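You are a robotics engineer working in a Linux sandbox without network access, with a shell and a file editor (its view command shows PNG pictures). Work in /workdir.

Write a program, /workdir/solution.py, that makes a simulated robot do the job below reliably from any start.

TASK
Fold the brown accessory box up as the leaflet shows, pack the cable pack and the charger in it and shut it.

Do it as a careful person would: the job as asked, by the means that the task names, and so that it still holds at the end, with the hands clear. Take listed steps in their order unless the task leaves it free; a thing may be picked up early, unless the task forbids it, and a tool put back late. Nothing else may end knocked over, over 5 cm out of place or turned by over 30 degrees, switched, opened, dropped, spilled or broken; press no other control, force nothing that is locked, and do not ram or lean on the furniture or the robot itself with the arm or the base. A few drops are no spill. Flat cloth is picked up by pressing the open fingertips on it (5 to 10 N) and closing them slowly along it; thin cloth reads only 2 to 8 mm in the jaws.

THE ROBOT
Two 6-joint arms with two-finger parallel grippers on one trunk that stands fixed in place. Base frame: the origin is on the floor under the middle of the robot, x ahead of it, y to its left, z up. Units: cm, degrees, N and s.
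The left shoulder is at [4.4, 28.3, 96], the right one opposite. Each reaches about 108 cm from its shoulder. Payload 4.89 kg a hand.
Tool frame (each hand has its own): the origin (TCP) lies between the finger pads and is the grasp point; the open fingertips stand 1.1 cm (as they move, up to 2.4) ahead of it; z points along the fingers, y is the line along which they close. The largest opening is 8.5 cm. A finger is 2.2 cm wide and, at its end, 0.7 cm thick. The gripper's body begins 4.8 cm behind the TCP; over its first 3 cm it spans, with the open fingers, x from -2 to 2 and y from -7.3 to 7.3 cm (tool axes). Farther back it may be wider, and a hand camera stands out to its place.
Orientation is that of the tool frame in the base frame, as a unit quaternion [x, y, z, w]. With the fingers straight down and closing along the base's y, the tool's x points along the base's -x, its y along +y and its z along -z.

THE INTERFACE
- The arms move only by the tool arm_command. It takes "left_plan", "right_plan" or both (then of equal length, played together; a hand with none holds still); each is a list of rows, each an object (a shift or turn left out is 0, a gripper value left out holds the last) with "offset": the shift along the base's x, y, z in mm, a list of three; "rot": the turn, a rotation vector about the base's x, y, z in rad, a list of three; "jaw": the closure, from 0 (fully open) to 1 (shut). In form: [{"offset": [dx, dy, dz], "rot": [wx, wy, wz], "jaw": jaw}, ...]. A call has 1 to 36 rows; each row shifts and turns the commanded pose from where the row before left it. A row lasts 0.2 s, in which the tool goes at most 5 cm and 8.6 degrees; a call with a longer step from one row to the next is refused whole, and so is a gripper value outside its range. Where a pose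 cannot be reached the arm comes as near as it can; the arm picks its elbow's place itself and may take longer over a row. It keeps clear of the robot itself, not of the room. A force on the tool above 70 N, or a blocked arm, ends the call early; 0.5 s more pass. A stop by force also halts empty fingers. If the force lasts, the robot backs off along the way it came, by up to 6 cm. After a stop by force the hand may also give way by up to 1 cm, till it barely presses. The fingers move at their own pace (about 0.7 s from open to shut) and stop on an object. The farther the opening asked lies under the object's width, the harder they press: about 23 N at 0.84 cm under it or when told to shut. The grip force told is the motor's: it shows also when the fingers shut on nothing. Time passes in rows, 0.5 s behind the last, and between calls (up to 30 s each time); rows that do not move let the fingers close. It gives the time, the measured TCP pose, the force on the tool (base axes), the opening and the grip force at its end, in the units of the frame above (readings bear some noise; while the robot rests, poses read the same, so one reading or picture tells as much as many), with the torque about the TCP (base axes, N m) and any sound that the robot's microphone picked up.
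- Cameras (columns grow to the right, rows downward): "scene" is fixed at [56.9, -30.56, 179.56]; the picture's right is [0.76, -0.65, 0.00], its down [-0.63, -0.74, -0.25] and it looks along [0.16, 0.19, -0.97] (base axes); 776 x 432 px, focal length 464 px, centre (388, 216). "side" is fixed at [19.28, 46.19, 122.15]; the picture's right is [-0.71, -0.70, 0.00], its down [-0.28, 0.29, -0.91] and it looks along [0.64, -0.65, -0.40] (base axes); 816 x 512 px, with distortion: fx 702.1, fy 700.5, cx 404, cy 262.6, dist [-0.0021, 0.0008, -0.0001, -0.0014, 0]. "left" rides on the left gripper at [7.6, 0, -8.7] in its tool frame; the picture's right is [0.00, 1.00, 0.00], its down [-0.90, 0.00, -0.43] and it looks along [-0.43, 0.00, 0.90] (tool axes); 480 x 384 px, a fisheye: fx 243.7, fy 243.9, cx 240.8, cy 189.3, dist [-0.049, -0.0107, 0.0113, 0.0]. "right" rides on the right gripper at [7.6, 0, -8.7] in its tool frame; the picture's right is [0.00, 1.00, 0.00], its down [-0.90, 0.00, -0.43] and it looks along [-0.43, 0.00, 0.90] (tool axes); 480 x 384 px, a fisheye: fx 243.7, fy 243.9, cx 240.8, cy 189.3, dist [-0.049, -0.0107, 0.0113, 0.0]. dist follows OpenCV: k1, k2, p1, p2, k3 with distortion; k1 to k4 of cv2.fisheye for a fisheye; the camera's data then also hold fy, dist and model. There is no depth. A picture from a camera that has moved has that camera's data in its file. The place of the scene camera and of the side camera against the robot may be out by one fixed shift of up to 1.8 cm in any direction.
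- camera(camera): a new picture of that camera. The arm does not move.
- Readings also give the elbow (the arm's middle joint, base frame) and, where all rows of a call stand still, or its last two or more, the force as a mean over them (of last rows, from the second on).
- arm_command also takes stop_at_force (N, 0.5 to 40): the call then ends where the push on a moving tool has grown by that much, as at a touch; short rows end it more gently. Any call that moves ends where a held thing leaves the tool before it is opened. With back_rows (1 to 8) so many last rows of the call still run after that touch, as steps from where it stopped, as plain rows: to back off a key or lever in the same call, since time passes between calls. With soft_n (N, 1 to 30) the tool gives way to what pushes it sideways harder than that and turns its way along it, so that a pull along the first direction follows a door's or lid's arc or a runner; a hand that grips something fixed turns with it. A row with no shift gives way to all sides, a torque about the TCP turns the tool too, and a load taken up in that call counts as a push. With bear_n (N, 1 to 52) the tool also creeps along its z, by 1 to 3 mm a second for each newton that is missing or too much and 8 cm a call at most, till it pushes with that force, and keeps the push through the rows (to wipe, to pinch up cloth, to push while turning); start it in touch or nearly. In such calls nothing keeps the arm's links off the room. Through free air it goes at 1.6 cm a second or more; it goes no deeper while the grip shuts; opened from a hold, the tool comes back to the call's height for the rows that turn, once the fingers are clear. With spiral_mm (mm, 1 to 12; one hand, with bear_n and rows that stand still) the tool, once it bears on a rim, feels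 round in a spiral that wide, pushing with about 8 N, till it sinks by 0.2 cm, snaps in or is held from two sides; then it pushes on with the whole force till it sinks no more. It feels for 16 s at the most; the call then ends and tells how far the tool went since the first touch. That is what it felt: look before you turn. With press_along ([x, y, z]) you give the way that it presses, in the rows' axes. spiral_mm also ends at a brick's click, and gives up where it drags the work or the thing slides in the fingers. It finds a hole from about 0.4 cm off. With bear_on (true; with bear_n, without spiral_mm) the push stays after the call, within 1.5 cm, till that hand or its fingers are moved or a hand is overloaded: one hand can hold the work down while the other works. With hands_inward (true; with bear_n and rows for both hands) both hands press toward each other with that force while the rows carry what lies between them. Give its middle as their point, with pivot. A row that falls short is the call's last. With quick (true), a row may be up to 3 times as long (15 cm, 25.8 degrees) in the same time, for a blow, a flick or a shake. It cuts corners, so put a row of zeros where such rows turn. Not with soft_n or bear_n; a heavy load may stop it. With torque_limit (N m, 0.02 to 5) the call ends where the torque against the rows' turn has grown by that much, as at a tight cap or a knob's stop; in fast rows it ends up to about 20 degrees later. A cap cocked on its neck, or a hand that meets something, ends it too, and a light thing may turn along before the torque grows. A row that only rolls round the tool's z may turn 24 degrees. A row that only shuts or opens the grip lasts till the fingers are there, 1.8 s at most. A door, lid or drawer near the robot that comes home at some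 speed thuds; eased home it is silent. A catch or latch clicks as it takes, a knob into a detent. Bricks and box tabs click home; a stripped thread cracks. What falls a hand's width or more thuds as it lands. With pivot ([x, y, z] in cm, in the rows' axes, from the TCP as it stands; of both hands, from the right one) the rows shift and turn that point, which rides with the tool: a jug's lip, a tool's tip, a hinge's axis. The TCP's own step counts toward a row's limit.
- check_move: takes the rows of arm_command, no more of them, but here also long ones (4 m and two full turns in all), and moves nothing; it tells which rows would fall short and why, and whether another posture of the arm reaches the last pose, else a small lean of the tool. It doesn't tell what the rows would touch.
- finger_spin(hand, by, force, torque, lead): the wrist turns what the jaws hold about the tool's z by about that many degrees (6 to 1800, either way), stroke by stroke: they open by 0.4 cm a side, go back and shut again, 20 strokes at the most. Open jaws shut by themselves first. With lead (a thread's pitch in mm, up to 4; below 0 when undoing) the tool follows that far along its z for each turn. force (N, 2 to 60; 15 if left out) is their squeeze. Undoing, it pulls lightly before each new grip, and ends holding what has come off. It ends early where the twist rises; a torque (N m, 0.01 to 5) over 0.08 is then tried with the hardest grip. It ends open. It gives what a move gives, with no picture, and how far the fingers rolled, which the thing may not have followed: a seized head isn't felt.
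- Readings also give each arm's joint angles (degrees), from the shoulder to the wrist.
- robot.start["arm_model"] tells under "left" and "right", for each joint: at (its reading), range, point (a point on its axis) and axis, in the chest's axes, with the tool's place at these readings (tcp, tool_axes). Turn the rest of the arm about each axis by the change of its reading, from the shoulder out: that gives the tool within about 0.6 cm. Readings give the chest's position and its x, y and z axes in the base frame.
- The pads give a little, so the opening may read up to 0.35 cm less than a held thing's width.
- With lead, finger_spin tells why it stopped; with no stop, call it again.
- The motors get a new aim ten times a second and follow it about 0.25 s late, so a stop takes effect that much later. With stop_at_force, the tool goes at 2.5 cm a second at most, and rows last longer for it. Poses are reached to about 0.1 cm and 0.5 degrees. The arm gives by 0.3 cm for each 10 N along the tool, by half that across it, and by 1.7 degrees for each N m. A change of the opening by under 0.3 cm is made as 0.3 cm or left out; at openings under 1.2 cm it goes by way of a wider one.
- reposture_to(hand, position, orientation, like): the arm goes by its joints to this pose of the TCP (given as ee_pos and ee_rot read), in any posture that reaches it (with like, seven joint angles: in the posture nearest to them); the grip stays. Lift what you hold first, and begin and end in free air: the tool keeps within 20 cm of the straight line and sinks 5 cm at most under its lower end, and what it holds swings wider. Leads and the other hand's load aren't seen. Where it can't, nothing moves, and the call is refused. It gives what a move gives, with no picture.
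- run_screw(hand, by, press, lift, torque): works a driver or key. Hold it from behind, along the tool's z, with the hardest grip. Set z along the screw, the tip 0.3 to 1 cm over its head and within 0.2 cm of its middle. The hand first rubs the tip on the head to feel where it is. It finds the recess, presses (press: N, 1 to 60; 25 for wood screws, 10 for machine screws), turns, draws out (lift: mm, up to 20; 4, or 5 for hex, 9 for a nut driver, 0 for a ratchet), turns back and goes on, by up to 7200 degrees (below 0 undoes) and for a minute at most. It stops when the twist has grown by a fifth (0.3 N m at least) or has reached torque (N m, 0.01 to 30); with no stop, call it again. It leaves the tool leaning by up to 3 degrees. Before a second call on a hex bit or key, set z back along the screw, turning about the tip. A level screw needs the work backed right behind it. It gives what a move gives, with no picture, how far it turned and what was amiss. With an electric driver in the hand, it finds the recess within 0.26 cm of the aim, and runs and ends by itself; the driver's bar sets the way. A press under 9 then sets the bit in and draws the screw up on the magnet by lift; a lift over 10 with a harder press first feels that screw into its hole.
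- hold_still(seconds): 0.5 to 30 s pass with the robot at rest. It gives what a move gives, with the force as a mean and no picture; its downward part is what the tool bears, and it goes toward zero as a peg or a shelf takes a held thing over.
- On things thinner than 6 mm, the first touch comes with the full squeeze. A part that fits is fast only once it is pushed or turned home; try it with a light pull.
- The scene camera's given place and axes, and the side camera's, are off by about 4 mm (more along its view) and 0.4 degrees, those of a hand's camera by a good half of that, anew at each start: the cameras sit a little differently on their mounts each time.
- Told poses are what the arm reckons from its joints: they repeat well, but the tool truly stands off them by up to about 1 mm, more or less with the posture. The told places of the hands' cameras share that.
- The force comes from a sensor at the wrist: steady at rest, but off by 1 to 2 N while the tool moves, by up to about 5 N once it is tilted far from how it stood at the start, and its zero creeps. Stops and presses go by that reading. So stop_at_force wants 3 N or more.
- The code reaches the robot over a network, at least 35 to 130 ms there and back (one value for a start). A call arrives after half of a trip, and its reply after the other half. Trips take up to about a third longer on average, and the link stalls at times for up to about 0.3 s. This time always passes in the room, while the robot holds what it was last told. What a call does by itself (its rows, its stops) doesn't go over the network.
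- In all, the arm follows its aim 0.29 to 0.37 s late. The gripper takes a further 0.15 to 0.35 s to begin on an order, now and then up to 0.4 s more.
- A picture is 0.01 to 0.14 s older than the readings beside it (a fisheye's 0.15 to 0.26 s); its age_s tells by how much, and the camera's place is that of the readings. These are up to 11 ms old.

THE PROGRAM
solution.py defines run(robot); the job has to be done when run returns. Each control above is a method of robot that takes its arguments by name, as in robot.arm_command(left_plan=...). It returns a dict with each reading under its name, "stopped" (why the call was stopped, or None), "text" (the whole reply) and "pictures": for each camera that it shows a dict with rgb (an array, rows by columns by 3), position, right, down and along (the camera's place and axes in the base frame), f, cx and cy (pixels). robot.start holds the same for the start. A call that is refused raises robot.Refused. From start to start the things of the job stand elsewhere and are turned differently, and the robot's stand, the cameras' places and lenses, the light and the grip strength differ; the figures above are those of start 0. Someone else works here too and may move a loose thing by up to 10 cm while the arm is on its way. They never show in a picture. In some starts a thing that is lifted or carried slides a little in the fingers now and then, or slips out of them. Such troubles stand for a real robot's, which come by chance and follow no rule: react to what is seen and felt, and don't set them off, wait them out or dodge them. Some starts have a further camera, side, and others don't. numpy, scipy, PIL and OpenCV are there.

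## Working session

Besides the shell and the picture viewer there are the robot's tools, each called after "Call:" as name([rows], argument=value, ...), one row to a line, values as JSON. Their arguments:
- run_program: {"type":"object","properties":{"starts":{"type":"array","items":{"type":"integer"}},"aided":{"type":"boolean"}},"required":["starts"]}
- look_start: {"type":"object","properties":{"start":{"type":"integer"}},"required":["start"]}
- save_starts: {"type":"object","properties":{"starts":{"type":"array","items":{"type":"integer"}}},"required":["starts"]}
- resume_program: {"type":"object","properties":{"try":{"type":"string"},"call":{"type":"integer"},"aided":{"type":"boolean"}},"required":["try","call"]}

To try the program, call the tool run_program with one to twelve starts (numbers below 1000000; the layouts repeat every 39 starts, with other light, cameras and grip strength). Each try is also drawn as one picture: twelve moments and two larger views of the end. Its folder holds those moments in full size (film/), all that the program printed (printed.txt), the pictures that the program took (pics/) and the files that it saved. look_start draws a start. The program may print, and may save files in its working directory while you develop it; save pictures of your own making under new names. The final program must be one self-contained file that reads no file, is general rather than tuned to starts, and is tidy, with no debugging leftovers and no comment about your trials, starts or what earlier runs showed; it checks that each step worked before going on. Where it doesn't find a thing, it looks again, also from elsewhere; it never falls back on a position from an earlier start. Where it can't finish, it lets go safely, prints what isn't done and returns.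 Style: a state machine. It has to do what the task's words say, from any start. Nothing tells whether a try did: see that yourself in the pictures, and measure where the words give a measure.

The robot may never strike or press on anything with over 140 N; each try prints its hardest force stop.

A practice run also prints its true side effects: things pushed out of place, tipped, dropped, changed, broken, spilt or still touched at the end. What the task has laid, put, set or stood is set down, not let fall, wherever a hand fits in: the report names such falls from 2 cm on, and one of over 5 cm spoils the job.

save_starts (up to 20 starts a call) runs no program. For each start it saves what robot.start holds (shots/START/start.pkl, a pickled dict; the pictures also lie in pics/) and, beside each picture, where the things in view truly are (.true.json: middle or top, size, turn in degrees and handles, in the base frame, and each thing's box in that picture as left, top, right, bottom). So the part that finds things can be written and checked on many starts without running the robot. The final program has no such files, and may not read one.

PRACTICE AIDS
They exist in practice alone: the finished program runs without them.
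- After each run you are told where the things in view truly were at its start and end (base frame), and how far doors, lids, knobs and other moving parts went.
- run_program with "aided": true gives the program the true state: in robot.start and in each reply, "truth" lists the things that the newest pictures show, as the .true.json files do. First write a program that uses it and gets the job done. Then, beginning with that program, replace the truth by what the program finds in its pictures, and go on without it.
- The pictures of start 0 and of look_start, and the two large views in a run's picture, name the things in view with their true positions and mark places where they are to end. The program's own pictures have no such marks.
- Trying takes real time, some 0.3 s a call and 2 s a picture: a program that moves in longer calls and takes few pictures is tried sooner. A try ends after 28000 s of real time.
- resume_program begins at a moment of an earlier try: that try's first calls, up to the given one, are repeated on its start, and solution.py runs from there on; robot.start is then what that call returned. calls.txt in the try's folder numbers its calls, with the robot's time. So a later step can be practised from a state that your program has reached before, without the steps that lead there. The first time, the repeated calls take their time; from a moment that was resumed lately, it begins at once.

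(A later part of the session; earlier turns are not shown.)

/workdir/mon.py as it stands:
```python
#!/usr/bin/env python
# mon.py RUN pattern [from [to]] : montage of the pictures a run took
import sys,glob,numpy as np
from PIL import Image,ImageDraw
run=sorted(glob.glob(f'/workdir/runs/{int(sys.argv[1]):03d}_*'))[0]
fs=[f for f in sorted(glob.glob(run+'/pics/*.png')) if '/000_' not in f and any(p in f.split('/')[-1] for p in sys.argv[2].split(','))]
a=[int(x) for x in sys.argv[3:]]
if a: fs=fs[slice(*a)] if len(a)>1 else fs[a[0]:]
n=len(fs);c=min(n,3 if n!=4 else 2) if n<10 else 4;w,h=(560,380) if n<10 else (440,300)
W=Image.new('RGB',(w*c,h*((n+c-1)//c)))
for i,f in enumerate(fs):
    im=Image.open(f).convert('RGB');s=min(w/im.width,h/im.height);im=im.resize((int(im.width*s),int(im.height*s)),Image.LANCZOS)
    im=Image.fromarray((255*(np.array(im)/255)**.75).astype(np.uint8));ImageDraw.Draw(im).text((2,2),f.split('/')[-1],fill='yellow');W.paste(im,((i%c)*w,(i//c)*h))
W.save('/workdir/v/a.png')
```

Call:
resume_program(try="runs/027_start19", call=111, aided=true)

```text
start 19: the program ran to its end; ended at 376 s after 63 calls; force stops 0; side effects: none; picture: runs/028_start19/film.png
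truly, at the start (base frame, cm): brown accessory box middle [67.8, -17.6, 74.1], turned -178.0 degrees; cable pack middle [75.3, 26.3, 75.0], turned 67.0 degrees; brown accessory box inside top [67.8, -17.7, 74.3], turned -178.0 degrees; charger middle [62.7, 13.4, 75.1], turned 91.0 degrees; brown accessory box lid middle [68.5, -38.7, 74.1], turned to 0.0 degrees (shut 90.0, open 0.0); brown accessory box back wall middle [68.2, -28.4, 74.1], turned to -0.0 degrees (shut 90.0, open 0.0); brown accessory box lid flap middle [68.9, -48.5, 74.1], turned to 0.0 degrees (shut 90.0, open 0.0); brown accessory box right lid wing middle [56.8, -39.4, 74.1], turned to 0.0 degrees (shut 90.0, open 0.0); brown accessory box left lid wing middle [80.3, -38.6, 74.1], turned to 0.0 degrees (shut 90.0, open 0.0); brown accessory box right back ear middle [55.4, -28.8, 74.1], turned to 0.0 degrees (shut 90.0, open 0.0); brown accessory box left back ear middle [80.9, -27.8, 74.1], turned to 0.0 degrees (shut 90.0, open 0.0); brown accessory box right side middle [54.9, -18.0, 74.1], turned to 0.0 degrees (shut 90.0, open 0.0); brown accessory box left side middle [80.6, -17.1, 74.1], turned to 0.0 degrees (shut 90.0, open 0.0); brown accessory box inner wall middle [67.1, -0.8, 74.1], turned to -0.0 degrees (shut 90.0, open 0.0); brown accessory box wall top middle [67.2, -3.8, 74.1], turned to -0.0 degrees (shut 90.0, open 0.0); brown accessory box front wall middle [67.3, -6.7, 74.1], turned to -0.0 degrees (shut 90.0, open 0.0)
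truly, at the end (base frame, cm): brown accessory box middle [66.5, -3.8, 74.2], turned 180.0 degrees; cable pack middle [75.3, 26.3, 75.0], turned 67.0 degrees; brown accessory box inside top [66.5, -4.0, 74.3], turned 180.0 degrees; charger middle [62.7, 13.4, 75.1], turned 91.0 degrees; brown accessory box wall top middle [66.5, 4.1, 79.4], turned to 91.4 degrees (shut 90.0, open 0.0); brown accessory box front wall middle [66.5, 4.4, 76.8], turned to 89.5 degrees (shut 90.0, open 0.0); brown accessory box inner wall middle [66.5, 3.7, 76.8], turned to 87.9 degrees (shut 90.0, open 0.0); brown accessory box lid flap middle [66.3, -32.1, 76.3], turned to 100.5 degrees (shut 90.0, open 0.0); brown accessory box lid middle [66.4, -24.9, 74.1], turned to 0.0 degrees (shut 90.0, open 0.0); brown accessory box right side middle [56.4, -3.7, 76.8], turned to 91.3 degrees (shut 90.0, open 0.0); brown accessory box left side middle [76.6, -3.8, 76.8], turned to 90.0 degrees (shut 90.0, open 0.0); brown accessory box right lid wing middle [56.8, -25.2, 76.2], turned to 94.0 degrees (shut 90.0, open 0.0); brown accessory box left lid wing middle [75.9, -25.3, 76.2], turned to 95.1 degrees (shut 90.0, open 0.0); brown accessory box right back ear middle [59.3, -11.7, 76.7], turned to 88.0 degrees (shut 90.0, open 0.0); brown accessory box left back ear middle [73.7, -11.9, 76.8], turned to 84.8 degrees (shut 90.0, open 0.0); brown accessory box back wall middle [66.4, -14.6, 74.2], turned to -0.0 degrees (shut 90.0, open 0.0)
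truly, parts that move: brown accessory box lid turns from 90 (shut) to 0 (open) degrees: 0 at the start, -0.1 to 0.3 on the way, 0 at the end; brown accessory box back wall turns from 90 (shut) to 0 (open) degrees: -0 at the start, -0.5 to 0.1 on the way, -0 at the end; brown accessory box lid flap turns from 90 (shut) to 0 (open) degrees: 0 at the start, 0 to 169.2 on the way, 100.5 at the end; brown accessory box right lid wing turns from 90 (shut) to 0 (open) degrees: 0 at the start, 0 to 158.8 on the way, 94 at the end; brown accessory box left lid wing turns from 90 (shut) to 0 (open) degrees: 0 at the start, 0 to 160.7 on the way, 95.1 at the end; brown accessory box right back ear turns from 90 (shut) to 0 (open) degrees: 0 at the start, 0 to 88.1 on the way, 88 at the end; brown accessory box left back ear turns from 90 (shut) to 0 (open) degrees: 0 at the start, 0 to 84.8 on the way, 84.8 at the end; brown accessory box right side turns from 90 (shut) to 0 (open) degrees: 0 at the start, 0 to 91.3 on the way, 91.3 at the end
 l 269.5 0.0,21.0,3.2 F -0,0,0 w 0.97 fw=90 iw=88 lbe=85 ls=90 rbe=88 rs=91 wt=93 box=([66.5, -3.8], 180.0, 0)
 l 272.5 -0.0,7.8,9.9 F 0,0,0 w 3.04 wt=91
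hold l 283.3 2.0,-21.5,0.8 F 0,2,25 w 0.0 
lift r 291.2 -11.0,-23.4,3.5 F -4,-0,2 w 1.99 rlw=90
160 r 294.4 -7.7,-23.5,1.5 F -0,-0,4 w 1.99 rlw=159
88 r 304.4 -11.1,-23.4,3.5 F 0,0,0 w 1.99 rlw=94
 r 307.1 -12.5,-23.4,10.0 F 0,0,1 w 1.99 
hold l 316.6 -2.0,-21.5,0.8 F 0,-0,24 w 0.0 
lift r 324.8 10.9,-23.6,3.5 F 4,0,2 w 1.99 llw=91
160 r 328.1 7.6,-23.6,1.5 F 1,1,3 w 1.99 llw=160
88 r 338.1 11.1,-23.6,3.5 F -0,-0,-0 w 1.99 llw=95
 r 339.9 12.5,-23.6,10.0 F 0,-0,0 w 1.99 
hold l 347.3 0.0,-17.0,0.8 F 1,1,24 w 0.0 
lift r 356.9 -0.1,-30.0,3.6 F -0,-4,3 w 1.99 lf=91
170 r 360.5 -0.1,-26.5,1.0 F 1,-1,4 w 1.99 lf=169
88 r 370.9 -0.1,-30.1,3.6 F 0,1,0 w 1.99 lf=100
 r 372.8 -0.1,-31.6,10.1 F 0,-0,0 w 1.99
```

```bash
cd /workdir && python mon.py 28 side,left,right,scene 1; tail -4 runs/028_start19/calls.txt
```

```text
171 376.0 s arm_command
172 376.1 s camera
173 376.1 s camera
174 376.2 s camera
```

View /workdir/v/a.png

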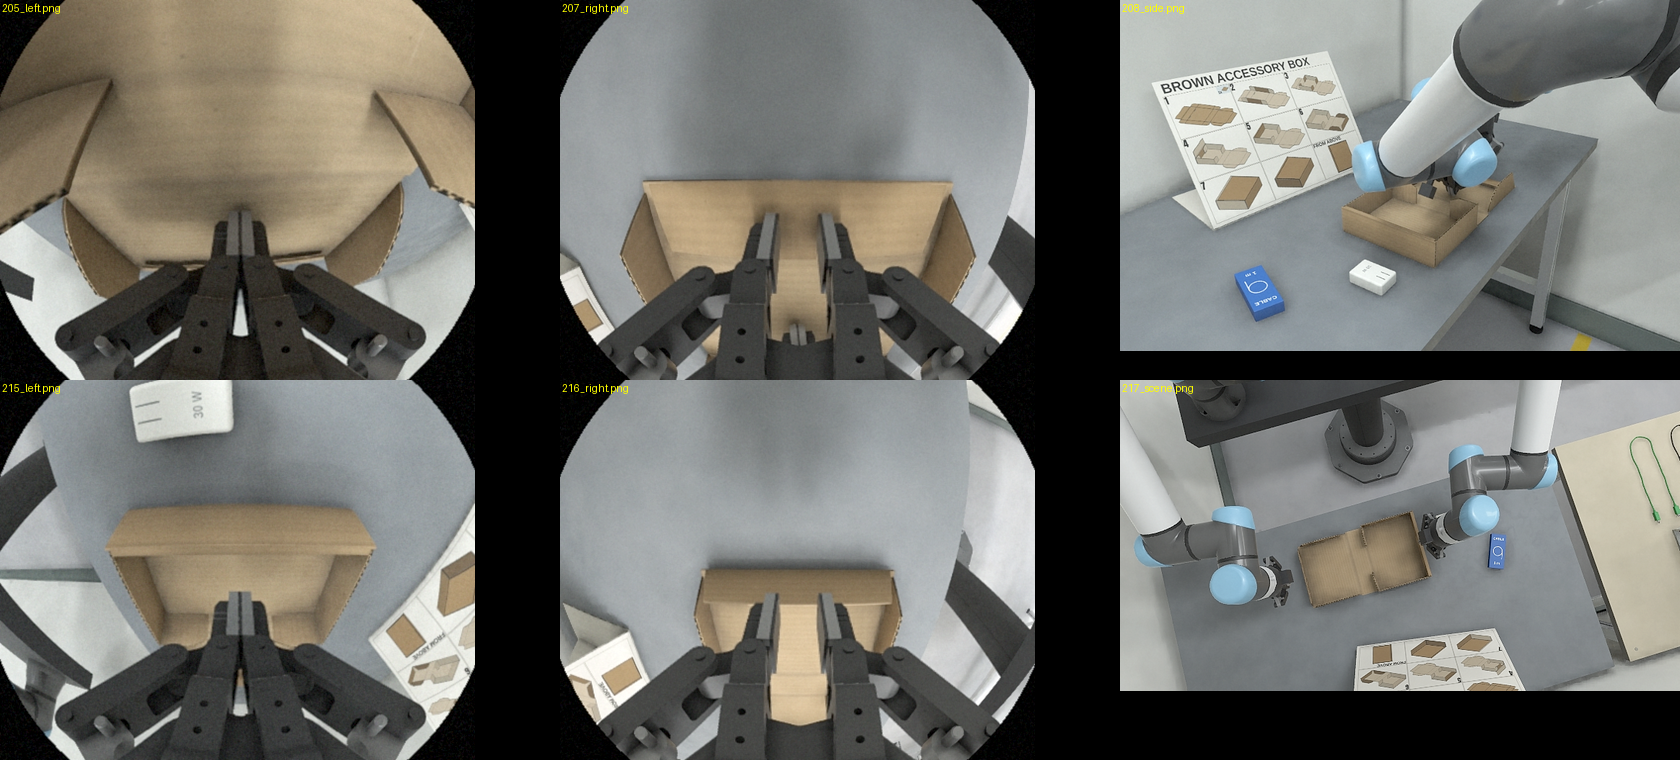

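```bash
cd /workdir && ls && cat lib0.py && cat mk.sh && cat mon.py && cat cam.py && cat kin.py
```

```text
blank_med.npy
cam.py
geo.py
kin.py
lib0.py
mk.sh
mon.py
pics
poses.pkl
runs
shots
solution.py
start0
tab.py
v
import numpy as np, pickle, time
from scipy.spatial.transform import Rotation as Rot, Slerp
DOWN=Rot.from_quat([0,1,0,0])
def rz(a): return Rot.from_euler('z',a,degrees=True)
def rx(a): return Rot.from_euler('x',a,degrees=True)
def ry(a): return Rot.from_euler('y',a,degrees=True)
def sd(a): return np.sin(np.radians(a))
def cd(a): return np.cos(np.radians(a))
H=('left','right'); L,R_='left','right'
def cam(az): return rz(az-180)*DOWN   # camera towards azimuth az
def T(rep):
    t=rep['truth']
    return {x['name'].replace('brown accessory box ','').replace('brown accessory ',''):x for x in t}
def angles(rep):
    t=T(rep); b=t.get('box',{})
    return str((b.get('centre'),b.get('yaw'),b.get('tilt')))+' '+' '.join(''.join(w[0] for w in k.split())+'=%g'%v['now'] for k,v in sorted(t.items()) if 'now' in v and abs(v['now'])>0.4)
PIV={'back wall':(0,-8.15),'front wall':(0,8.15),'left side':(10.15,0),'right side':(-10.15,0)}
class B:
    def __init__(s,robot):
        s.r=robot; s.last=robot.start
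        if 'left_ee_pos' not in s.last: s.last=robot.hold_still(seconds=0.5)
        s.sync(); s.F=rz(0); s.o=np.array([0,0,74.])
        for h in H:
            f=np.array(s.last[h+'_ft_force'])
            if np.linalg.norm(f)>2.5: s.p[h]+=give(s,h,s.tip(h),s.rot(h),-f)-s.tip(h)
    def locate(s):
        t=T(s.last); A=[(0,0)];Bp=[t['box']['centre'][:2]]
        for k,p in PIV.items():
            if k in t: A.append(p);Bp.append(t[k]['pivot'][:2])
        A=np.array(A,float);Bp=np.array(Bp);a0,b0=A.mean(0),Bp.mean(0);M=(A-a0).T@(Bp-b0)
        a=np.degrees(np.arctan2(M[0,1]-M[1,0],M[0,0]+M[1,1]));s.F=rz(a);s.o=np.r_[b0,74.]-s.F.apply(np.r_[a0,0])
    def sync(s):
        s.p={h:np.array(s.last[h+'_ee_pos'],float) for h in H}
        s.R={h:Rot.from_quat(s.last[h+'_ee_rot']) for h in H}
    def tip(s,h,meas=False):
        p,R=(np.array(s.last[h+'_ee_pos']),Rot.from_quat(s.last[h+'_ee_rot'])) if meas else (s.p[h],s.R[h])
        return s.F.inv().apply(p+R.apply([0,0,2.4])-s.o)
    def rot(s,h): return s.F.inv()*s.R[h]
    def path(s,step=4.5,astep=8,hold=0,**kw):
        # left=[(tip,R,jaw),...] in the box frame
        P={h:kw.pop(h) for h in H if h in kw}; rows={h:[] for h in P}; trace={h:[] for h in P}
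        for i in range(max(len(v) for v in P.values())):
            D={};n=1
            for h in P:
                w=tuple(P[h][i])+(None,None) if i<len(P[h]) else (None,None,None)
                R=s.R[h] if w[1] is None else s.F*w[1]
                p=s.o+s.F.apply(s.tip(h) if w[0] is None else np.array(w[0],float))-R.apply([0,0,2.4])
                d=p-s.p[h];r=(R*s.R[h].inv()).as_rotvec();D[h]=(d,r,w[2]);s.p[h]=p;s.R[h]=R
                n=int(max(n,np.ceil(np.linalg.norm(d)/step),np.ceil(np.degrees(np.linalg.norm(r))/astep)))
            for h,(d,r,j) in D.items():
                row={'offset':(d*10/n).tolist(),'rot':(r/n).tolist()}
                if j is not None: row['jaw']=float(j)
                rows[h]+=[row]*n
        for h in P: rows[h]+=[{'offset':[0,0,0]}]*hold
        N=len(rows[h])
        for i in range(0,N,36):
            s.last=s.r.arm_command(**{h+'_plan':rows[h][i:i+36] for h in P},**kw)
            extra=[l for l in s.last['text'].split('\n') if not l.startswith(('left_','right_','left joints','right joints','chest','time_s'))]
            extra=[e for e in extra if 'as was asked' not in e]
            if extra: print('  >>',' | '.join(extra)[:260])
            if s.last['stopped']:
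                old={h:(s.tip(h),s.rot(h)) for h in H if h not in P}; s.sync(); l=s.last
                for h in old:
                    if np.linalg.norm(old[h][0]-s.tip(h))>.3: s.go(h,*old[h])
                s.last=dict(s.last,stopped=l['stopped']); break
        return s.last
    def go(s,h,p=None,R=None,jaw=None,**kw): return s.path(**{h:[(p,R,jaw)]},**kw)
    def by(s,h,d,**kw): return s.go(h,s.tip(h)+d,**kw)
    def show(s,h,tag=''):
        l=s.last; f=lambda v,n=1:','.join('%.*f'%(n,x) for x in v); t=T(l); A={''.join(w[0] for w in k.split()):round(v['now']) for k,v in sorted(t.items()) if 'now' in v}
        if 'box' in t: A['box']=(t['box']['centre'][:2],t['box']['yaw'],t['box']['tilt'])
        o=getattr(s,'A',{}); s.A=A
        print(tag,h[0],l['time_s'],f(s.tip(h,1)),'F',f(s.F.inv().apply(l[h+'_ft_force']),0),'w',l[h+'_grip_width'],' '.join(f'{k}={v}' for k,v in A.items() if o.get(k,0)!=v))
    def pic(s,*cs):
        for c in cs: r=s.r.camera(camera=c)
        return r
np.set_printoptions(suppress=True)
def give(b,h,tip,R,f):
    Rw=b.F*R; t=b.o+b.F.apply(tip); J=jac(h,t-Rw.apply([0,0,2.4]),Rw.as_matrix(),t)[:3,:3]
    C=J@np.diag([2.2e-6,2.9e-6,2e-6])@J.T+0.0316*np.eye(3)
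    return np.array(tip)+b.F.inv().apply(C@b.F.apply(f))
def J(w): return 1-w/8.5
def tipz(w): return np.sqrt(5.75**2-(3.7-(8.5-w)/2)**2)-3.33
def put(pt,at,R): return np.array(at,float)-R.apply(np.array(pt)-[0,0,2.4])
class Panel:
    # hinge point h (u,v), push direction azimuth az, length r
    def __init__(s,b,hand,h,az,r,flip=False): s.flip=flip;s.b=b;s.h=hand;s.o=np.r_[h,0.];s.G=rz(az);s.r=r
    def face(s,a,r,y=0): return s.o+s.G.apply([-r*cd(a)-.15*sd(a),y,.15+r*sd(a)-.15*cd(a)])
    def wp(s,pt,at,R,f=(0,0,0)):
        R=s.G*R*cam(180); p=put(pt,at,R); R=R*rz(180) if s.flip else R
        return (give(s.b,s.h,p,R,s.G.apply(f)),R)
    def lift(s):
        b=s.b;c1=[-1.1,-1.7,2.4];c2=[-1.1,1.7,2.0]
        p,R=s.wp(c1,s.face(0,s.r+.6,-1.7),rz(3))
        b.go(s.h,p+[0,0,9],R,J(2)); b.go(s.h,p+[0,0,1]); b.go(s.h,p)
        W=[s.wp(c1,s.face(0,s.r,-1.7),rz(3)),s.wp(c1,s.face(0,s.r,-1.7),rz(3),[10,0,-1]),s.wp(c1,s.face(0,s.r,-1.7),rz(3),[10,0,-1]),
           s.wp(c1,s.face(3,s.r,-1.7),rx(-4)*rz(3),[10,0,.5]),s.wp(c1,s.face(6,s.r,-1.7),rx(-8)*rz(3),[10,0,1]),s.wp(c1,s.face(6,s.r,-1.7),rx(-8),[10,0,1])]
        W+=[s.wp(c2,s.face(a,s.r,1.7),rz(-3)*rx(-8),[9,0,1 if a<35 else -2]) for a in(6,10,14,18,24,30,40,50)]
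        W+=[s.wp([-1.1,0,2.4-m],s.face(a,s.r),ry(0),[f,0,-2]) for a,m,f in((58,.3,8),(66,.6,7),(74,.9,6),(82,1.2,5),(90,1.2,4))]
        b.path(**{s.h:W}); b.show(s.h,'lift')
    def push(s,a,r=None,f=3):
        lean=np.interp(a,[150,180],[0,-5])
        return s.wp([-1.1,0,2.4],s.face(a,r or s.r-1.2),ry(-lean),[f*sd(a),0,f*cd(a)])
    def fold(s,a0,a1,**k):
        s.b.path(**{s.h:[s.push(a,**k) for a in np.linspace(a0,a1,int(abs(a1-a0)/8)+2)]},hold=3); s.b.show(s.h,a1)

def hold(b,h,at,R,f=20):
    b.go(h,np.r_[at[:2],10],R,1); b.go(h,np.r_[at[:2],1.8+(at[2] if len(at)>2 else 0)]); b.by(h,[0,0,-3],stop_at_force=4,step=.3); b.go(h,give(b,h,b.tip(h),R,[0,0,-f]),hold=1); b.show(h,'hold')
def up(b,h,z=10): b.go(h,np.r_[b.tip(h)[:2],z])
def ear(b,h,su,sv,top=160):
    def P(e):
        s=np.interp(e,[-20,20,90,140],[50,78,77,72]);t=3.5;r=4.2;o=1.5
        n=r*sd(e)-o*cd(e); return np.array([su*(10.15+t*cd(s)-n*sd(s)),sv*(7.81+r*cd(e)+o*sd(e)),2.8])
    b.go(h,P(-20)+[0,0,7],cam(180-90*sv),1)
    b.go(h,P(-20),stop_at_force=5,step=.5)
    b.path(**{h:[(P(e),) for e in np.linspace(-20,top,16)]},hold=2); b.show(h,'ear')
    b.path(**{h:[(P(e),) for e in np.linspace(top,65,6)]+[(P(65)+[0,0,7],)]}); b.show(h,'ear')

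def frontlift(b):
    s=Panel(b,L,(0,8.15),270,11.1)
    c1=[-1.1,-1.7,2.4];c2=[-1.1,1.7,2.0]
    p,R=s.wp(c1,s.face(0,s.r+.6,-1.7),rz(3))
    b.go(s.h,p+[0,0,9],R,J(2)); b.go(s.h,p+[0,0,1]); b.go(s.h,p)
    W=[s.wp(c1,s.face(0,s.r,-1.7),rz(3)),s.wp(c1,s.face(0,s.r,-1.7),rz(3),[10,0,-1]),
           s.wp(c1,s.face(1.5,s.r,-1.7),rx(-4)*rz(3),[8,0,.5]),s.wp(c1,s.face(3,s.r,-1.7),rx(-8)*rz(3),[8,0,1]),s.wp(c1,s.face(3,s.r,-1.7),rx(-8),[8,0,1])]
    W+=[s.wp(c2,s.face(a,s.r,1.7),rz(-3)*rx(-8),[7,0,0]) for a in(3,6,10,14,18,24,30,40)]
    W+=[s.wp([-1.1,0,2.4-m],s.face(a,s.r),ry(-l),[3,0,0]) for a,m,l in((50,.6,15),(60,1.2,25),(70,1.5,25))]
    b.path(left=W,step=.8); b.show(L)
    return s
def e2(a): return np.array([cd(a),sd(a)])
def chainpts(a,f):
    h0=np.array([8.15,.15]);h1=h0+5.32*e2(a);h2=h1+.66*e2(a+np.interp(f,[0,70,120,180],[0,60,62,85]));return h0,h1,h2
def book(a,f,r1,r2,u=0):
    h0,h1,h2=chainpts(a,f);o=h1-r2*e2(a)+.15*e2(a-90);i=h2+r1*e2(a+f)+.15*e2(a+f-90)
    d=i-o;w=np.hypot(*d);lam=np.degrees(np.arctan2(d[1],-d[0]))
    return o,w,lam
def outer(b,o,w,lam,f=(0,0,0),m=0):
    R=rx(-lam)*cam(180);return (give(b,L,put([0,w/2,tipz(w)-m],[0,*o],R),R,f),R,J(w))
def ear2(b,h,su,sv,top=149,z=2.2):
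    def P(e):
        r=4.2;o=.15+1.1*abs(sd(e))+1.3*abs(cd(e))
        return np.array([su*(10.15-r*sd(e)+o*cd(e)),sv*(7.81+r*cd(e)+o*sd(e)),z])
    b.go(h,P(-65)+[0,0,6],cam(180-90*sv),1)
    b.go(h,P(-65),stop_at_force=5,step=.5)
    b.path(**{h:[(P(e),) for e in np.linspace(-65,top,18)]},hold=2); b.show(h,'ear'); b.r.hold_still(seconds=6)
    b.path(**{h:[(P(e),) for e in np.linspace(top,70,8)]+[(P(70)+[0,0,6],)]}); b.show(h,'ear')
def over(b,a,f,r=4.2,F=5,lean=0):
    h0,h1,h2=chainpts(a,f); p=h2+r*e2(a+f)+.15*e2(a+f-90); R=rx(-lean)*cam(90)
    x=np.interp(a+f+lean,[172,188],[-1.1,1.1])
    return (give(b,L,put([x,0,2.4],[0,*p],R),R,[0,*(F*e2(a+f+90))]),R)
def book2(f,r1,lam):
    i=np.array([7.5,5.47])+r1*e2(90+f)+.15*e2(f); dv=8.3-i[0]
    return np.array([8.3,i[1]-dv*sd(lam)/cd(lam)]),dv/cd(lam)
#!/bin/bash
cd /workdir; cat kin.py lib0.py - > solution.py
#!/usr/bin/env python
# mon.py RUN pattern [from [to]] : montage of the pictures a run took
import sys,glob,numpy as np
from PIL import Image,ImageDraw
run=sorted(glob.glob(f'/workdir/runs/{int(sys.argv[1]):03d}_*'))[0]
fs=[f for f in sorted(glob.glob(run+'/pics/*.png')) if '/000_' not in f and any(p in f.split('/')[-1] for p in sys.argv[2].split(','))]
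a=[int(x) for x in sys.argv[3:]]
if a: fs=fs[slice(*a)] if len(a)>1 else fs[a[0]:]
n=len(fs);c=min(n,3 if n!=4 else 2) if n<10 else 4;w,h=(560,380) if n<10 else (440,300)
W=Image.new('RGB',(w*c,h*((n+c-1)//c)))
for i,f in enumerate(fs):
    im=Image.open(f).convert('RGB');s=min(w/im.width,h/im.height);im=im.resize((int(im.width*s),int(im.height*s)),Image.LANCZOS)
    im=Image.fromarray((255*(np.array(im)/255)**.75).astype(np.uint8));ImageDraw.Draw(im).text((2,2),f.split('/')[-1],fill='yellow');W.paste(im,((i%c)*w,(i//c)*h))
W.save('/workdir/v/a.png')
import numpy as np, cv2
def project(pic,P):
    P=np.asarray(P,float); d=P-np.asarray(pic['position'])
    x=d@np.asarray(pic['right']);y=d@np.asarray(pic['down']);z=d@np.asarray(pic['along'])
    fx=pic['f'];fy=pic.get('fy',fx);k=pic.get('dist')
    if pic.get('model')=='fisheye':
        r=np.hypot(x,y)+1e-9;t=np.arctan2(r,z);t2=t*t
        s=t*(1+t2*(k[0]+t2*(k[1]+t2*(k[2]+t2*k[3]))))/r
        a,b=x*s,y*s
    else:
        z=np.maximum(z,1e-3);a,b=x/z,y/z
        if k is not None:
            r2=a*a+b*b;g=1+r2*(k[0]+r2*(k[1]+r2*k[4]))
            a,b=a*g+2*k[2]*a*b+k[3]*(r2+2*a*a),b*g+k[2]*(r2+2*b*b)+2*k[3]*a*b
    return np.stack([pic['cx']+fx*a,pic['cy']+fy*b],-1)
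def rect(pic,c,a,z=74.3,res=20,U=(-18,18),V=(-36,23)):
    u,v=np.meshgrid(np.arange(U[0],U[1],1/res),np.arange(V[1],V[0],-1/res))
    P=np.stack([c[0]+np.cos(a)*u-np.sin(a)*v,c[1]+np.sin(a)*u+np.cos(a)*v,u*0+z],-1)
    q=(project(pic,P)-0.5).astype(np.float32)
    return cv2.remap(pic['rgb'],q[...,0],q[...,1],cv2.INTER_CUBIC)
import numpy as np
BASE={'left':np.array([6,42,96.]),'right':np.array([6,-42,96.])}
LAT={'left':-13.4,'right':13.4}
EZ=np.array([0,0,1.])
def chain(h,p,M):
    """joint points and axes for TCP p, tool matrix M; None if out of reach"""
    z=M[:,2]; W=p-24.2*z; w=W-BASE[h]; r=np.hypot(w[0],w[1])
    az=np.arctan2(w[1],w[0])-np.arcsin(LAT[h]/r)
    d=np.array([np.cos(az),np.sin(az),0]); n=np.array([-d[1],d[0],0])
    a5=np.cross(z,n); s5=np.linalg.norm(a5); a5/=s5
    P5=W-10*a5; P4=P5-LAT[h]*n; e=P4-BASE[h]; x,y=e@d,e[2]; D=np.hypot(x,y)
    c=(42.5**2+D*D-39.2**2)/(2*42.5*D)
    up=np.arctan2(y,x)+np.arccos(min(c,1))
    E=BASE[h]+42.5*(np.cos(up)*d+np.sin(up)*EZ)
    return dict(pts=[BASE[h],BASE[h],E,P4,P5,W],axes=[EZ,n,n,n,a5,z],D=D,s5=s5,n=n,d=d)
def jac(h,p,M,at):
    c=chain(h,p,M)
    return np.array([np.r_[np.cross(a,at-q),a] for q,a in zip(c['pts'],c['axes'])]).T
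```

```bash
cd /workdir && for r in 011 018 025 026 027 028; do echo "=== $r"; sed -n '/^def run/,$p' runs/${r}_start19/solution.py; done; tail -5 runs/028_start19/calls.txt; tail -30 runs/028_start19/printed.txt
```

```text
=== 011
def run(robot):
    b=B(robot); b.locate()
    b.go(R_,[-18,-10,12],cam(180))
    hold(b,L,[0,3],rx(-25)*cam(90)); b.pic('left')
    for su in(-1,1):
        w=Panel(b,R_,(su*10.15,-4),90+su*90,5.32,su>0); w.lift(); w.fold(90,136); b.pic('side'); w.fold(136,90,f=0); b.by(R_,[su*2.5,0,0]); up(b,R_); b.show(R_)
    for su in(1,-1): ear(b,R_,su,-1)
    b.pic('side')
    up(b,L); b.go(L,[0,15,10],cam(90))
    hold(b,R_,[0,-3],rx(25)*cam(270))
    for su in(1,-1): ear(b,L,su,1)
    b.go(L,[0,21,10],cam(90)); b.pic('side','left','right'); b.show(L)
=== 018
def run(robot):
    b=B(robot); b.locate()
    for su in(-1,1):
        w=Panel(b,R_,(su*10.15,-4),90+su*90,5.32,su>0)
        if su>0: w.lift(); w.fold(90,136)
        w.fold(136,158,f=8); robot.hold_still(seconds=6); w.fold(158,85,f=0); b.by(R_,[su*1.5,0,0]); up(b,R_); b.show(R_)
    for su in(1,-1): ear2(b,R_,su,-1)
    up(b,L); b.go(L,[0,15,10],cam(90))
    hold(b,R_,[0,-3],rx(25)*cam(270),22)
    for su in(1,-1): ear2(b,L,su,1)
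    b.go(L,[0,10,12],cam(90)); b.pic('left','side')
    s=frontlift(b)
    b.path(left=[over(b,a,8,3.8,2,15) for a in(75,83,90)],step=.6); b.show(L)
    for f in(20,40,60,80,90,100,110,120):
        b.path(left=[over(b,91,f,3.8,6,np.interp(f,[20,70],[15,0]))],step=.4); b.show(L,f)
    b.pic('left','side')
=== 025
def run(robot):
    b=B(robot); b.locate()
    for su in(-1,1):
        b.go(L,[su*13.5,4,9],(rx(-12)*ry(-5) if su>0 else rx(0))*cam(90)); b.go(L,[su*13.5,4,4],stop_at_force=5,step=.5); b.go(L,give(b,L,[su*11.4,4,4],b.rot(L),[-su*7,0,0]),step=.4,hold=4); b.show(L); b.go(L,[su*13,4,4],step=1); up(b,L); b.show(L)
    b.go(L,[0,10,12],cam(90))
    s=frontlift(b)
    b.path(left=[over(b,a,8,3.8,2,15) for a in(75,83,90)],step=.6); b.show(L)
    for f in(40,70,90,100,120,140):
        b.path(left=[over(b,91,g,3.8,6,np.interp(g,[20,70],[15,0])) for g in(f-10,f)],step=.4); b.show(L,f)
    robot.hold_still(seconds=6)
    b.path(left=[([0,3,7],),([0,5,11],)],step=.8); b.show(L,'rel')
    w=8.4
    b.go(L,[0,10,14],cam(180),0)
    b.path(left=[outer(b,(15,9),w,30),outer(b,(13.5,3.5),w,30)])
    for a,r,lam in((60,1.5,30),(75,1.5,30),(90,1.5,35)):
        o,_,_=book(a,80,4,r); b.path(left=[outer(b,o,w,lam,[0,-5,0])],step=.5)
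    o,w,lam=book(90,90,3.6,1.5)
    for w in(7.4,6.4,5.5,w): b.path(left=[outer(b,o,w,35,[0,-5,0])],step=.1,hold=1)
    b.show(L,'over')
    for a,f,r1,r2 in((90,95,3.6,1.5),(90,110,3.6,2),(90,125,3.5,2.5),(90,140,3.3,3),(90,155,3.2,3.2),(90,168,3.2,3.2),(90,180,3.2,3.2)):
        o,w,lam=book(a,f,r1,r2); b.path(left=[outer(b,o,w,lam,[0,0,-4*sd(f)])],step=.3,astep=4,hold=2); b.show(L,(f,round(float(w),1),round(lam)))
    b.go(L,jaw=1,hold=5); b.show(L,'sq'); b.go(L,jaw=J(3),hold=3); b.show(L,'open'); b.pic('left','side')
=== 026
def run(robot):
    b=B(robot); b.locate()
    for f,r1,lam in((95,3.9,20),(110,4.1,12),(125,4.2,6),(140,4.3,0),(150,4.4,-3),(160,4.5,-5)):
        o,w=book2(f,r1,lam); W=[outer(b,o,w,lam,[0,0,-2*sd(f)])]; b.path(left=W,step=.3,astep=4,hold=2)
        if b.last['stopped']: b.path(left=W,step=.3,astep=4,hold=2)
        b.show(L,(f,round(float(w),1),round(lam)))
    b.pic('left')
    for w,lam in((2.1,-4),(1.6,-2),(1.2,0),(.9,0)):
        W=[outer(b,o,w,lam)]; b.path(left=W,step=.1,hold=2)
        if b.last['stopped']: b.path(left=W,step=.3,astep=4,hold=2)
        b.show(L,(w,b.last['left_finger_force']))
    b.go(L,jaw=1,hold=5); b.show(L,'sq'); b.go(L,jaw=J(3),hold=3); b.show(L,'open'); b.pic('left','side')
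=== 027
def run(robot):
    b=B(robot); b.locate()
    up(b,L,9); b.go(L,[0,7.8,9],cam(90),1); b.go(L,[0,7.8,7]); b.by(L,[0,0,-3],stop_at_force=4,step=.3); t=b.tip(L); b.show(L)
    for f in(15,25,35,45):
        b.go(L,give(b,L,t,cam(90),[0,0,-f]),hold=1); b.show(L,f)
    print(b.last['text'][-300:], [k for k in b.last])
    robot.hold_still(seconds=6); up(b,L,10); b.show(L,'off'); b.pic('left','side')
    up(b,R_,10); b.go(R_,[-17,-25,10],cam(180)); b.go(L,[0,-10,12],cam(90))
    b.last=dict(b.last,truth=b.pic('scene')['truth'])
    hold(b,L,[0,-17],rx(-25)*ry(-5)*cam(90),22)
    for su in(-1,1):
        w=Panel(b,R_,(su*9.7,-23.5),90+su*90,4.55,su>0); w.lift(); w.fold(90,165); robot.hold_still(seconds=6); w.fold(165,90,f=0); b.by(R_,[su*1.5,0,0]); up(b,R_); b.show(R_)
    w=Panel(b,R_,(0,-28.76),90,4.55); w.lift(); w.fold(90,115); b.pic('left','right','side'); w.fold(115,135); b.pic('left','right','side')
=== 028
def run(robot):
    b=B(robot); b.locate()
    up(b,R_,10); b.go(R_,[-17,-25,10],cam(180)); b.go(L,[0,7.8,10],cam(180),J(3)); b.go(L,[0,7.8,3]); b.go(L,jaw=1,hold=4)
    b.go(L,[0,21,3.2],rz(-6)*cam(180),step=1); b.show(L); b.go(L,jaw=J(3),hold=3); up(b,L,10)
    b.last=dict(b.last,truth=b.pic('scene')['truth']); b.locate(); b.show(L)
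    b.go(L,[0,-10,12],cam(90))
    for su in(-1,1):
        b.go(R_,[su*15,-26,10],cam(180))
        hold(b,L,[-su*2,-21.5],rx(-30)*ry(-5)*cam(90),24)
        w=Panel(b,R_,(su*9.7,-23.5),90+su*90,4.55,su>0); w.lift(); w.fold(90,160); robot.hold_still(seconds=6); w.fold(160,88,f=0); b.by(R_,[su*1.5,0,0]); up(b,R_); b.show(R_)
        up(b,L,3); b.go(R_,[0,-32,10])
    hold(b,L,[0,-17],rx(-30)*ry(-5)*cam(90),24)
    w=Panel(b,R_,(0,-28.76),90,4.55); w.lift(); w.fold(90,170); b.pic('left','right','side'); robot.hold_still(seconds=6); w.fold(170,88,f=0); b.by(R_,[0,-1.5,0]); up(b,R_); b.show(R_)
    up(b,L,10); b.go(L,[0,7.8,10],rx(-20)*cam(90));  b.pic('left','right','scene')
170 374.0 s arm_command
171 376.0 s arm_command
172 376.1 s camera
173 376.1 s camera
174 376.2 s camera
 l 269.5 0.0,21.0,3.2 F -0,0,0 w 0.97 fw=90 iw=88 lbe=85 ls=90 rbe=88 rs=91 wt=93 box=([66.5, -3.8], 180.0, 0)
 l 272.5 -0.0,7.8,9.9 F 0,0,0 w 3.04 wt=91
hold l 283.3 2.0,-21.5,0.8 F 0,2,25 w 0.0 
lift r 291.2 -11.0,-23.4,3.5 F -4,-0,2 w 1.99 rlw=90
160 r 294.4 -7.7,-23.5,1.5 F -0,-0,4 w 1.99 rlw=159
88 r 304.4 -11.1,-23.4,3.5 F 0,0,0 w 1.99 rlw=94
 r 307.1 -12.5,-23.4,10.0 F 0,0,1 w 1.99 
hold l 316.6 -2.0,-21.5,0.8 F 0,-0,24 w 0.0 
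lift r 324.8 10.9,-23.6,3.5 F 4,0,2 w 1.99 llw=91
160 r 328.1 7.6,-23.6,1.5 F 1,1,3 w 1.99 llw=160
88 r 338.1 11.1,-23.6,3.5 F -0,-0,-0 w 1.99 llw=95
 r 339.9 12.5,-23.6,10.0 F 0,-0,0 w 1.99 
hold l 347.3 0.0,-17.0,0.8 F 1,1,24 w 0.0 
lift r 356.9 -0.1,-30.0,3.6 F -0,-4,3 w 1.99 lf=91
170 r 360.5 -0.1,-26.5,1.0 F 1,-1,4 w 1.99 lf=169
88 r 370.9 -0.1,-30.1,3.6 F 0,1,0 w 1.99 lf=100
 r 372.8 -0.1,-31.6,10.1 F 0,-0,0 w 1.99 
```

```bash
cd /workdir && python mon.py 28 side,left,right,scene && ls runs/028_start19 runs/028_start19/film
```

```text
runs/028_start19:
calls.txt
film
film.png
pics
printed.txt
solution.py

runs/028_start19/film:
00_233s.png
01_246s.png
02_263s.png
03_273s.png
04_291s.png
05_307s.png
06_307s.png
07_325s.png
08_343s.png
09_361s.png
10_376s.png
11_376s.png
```

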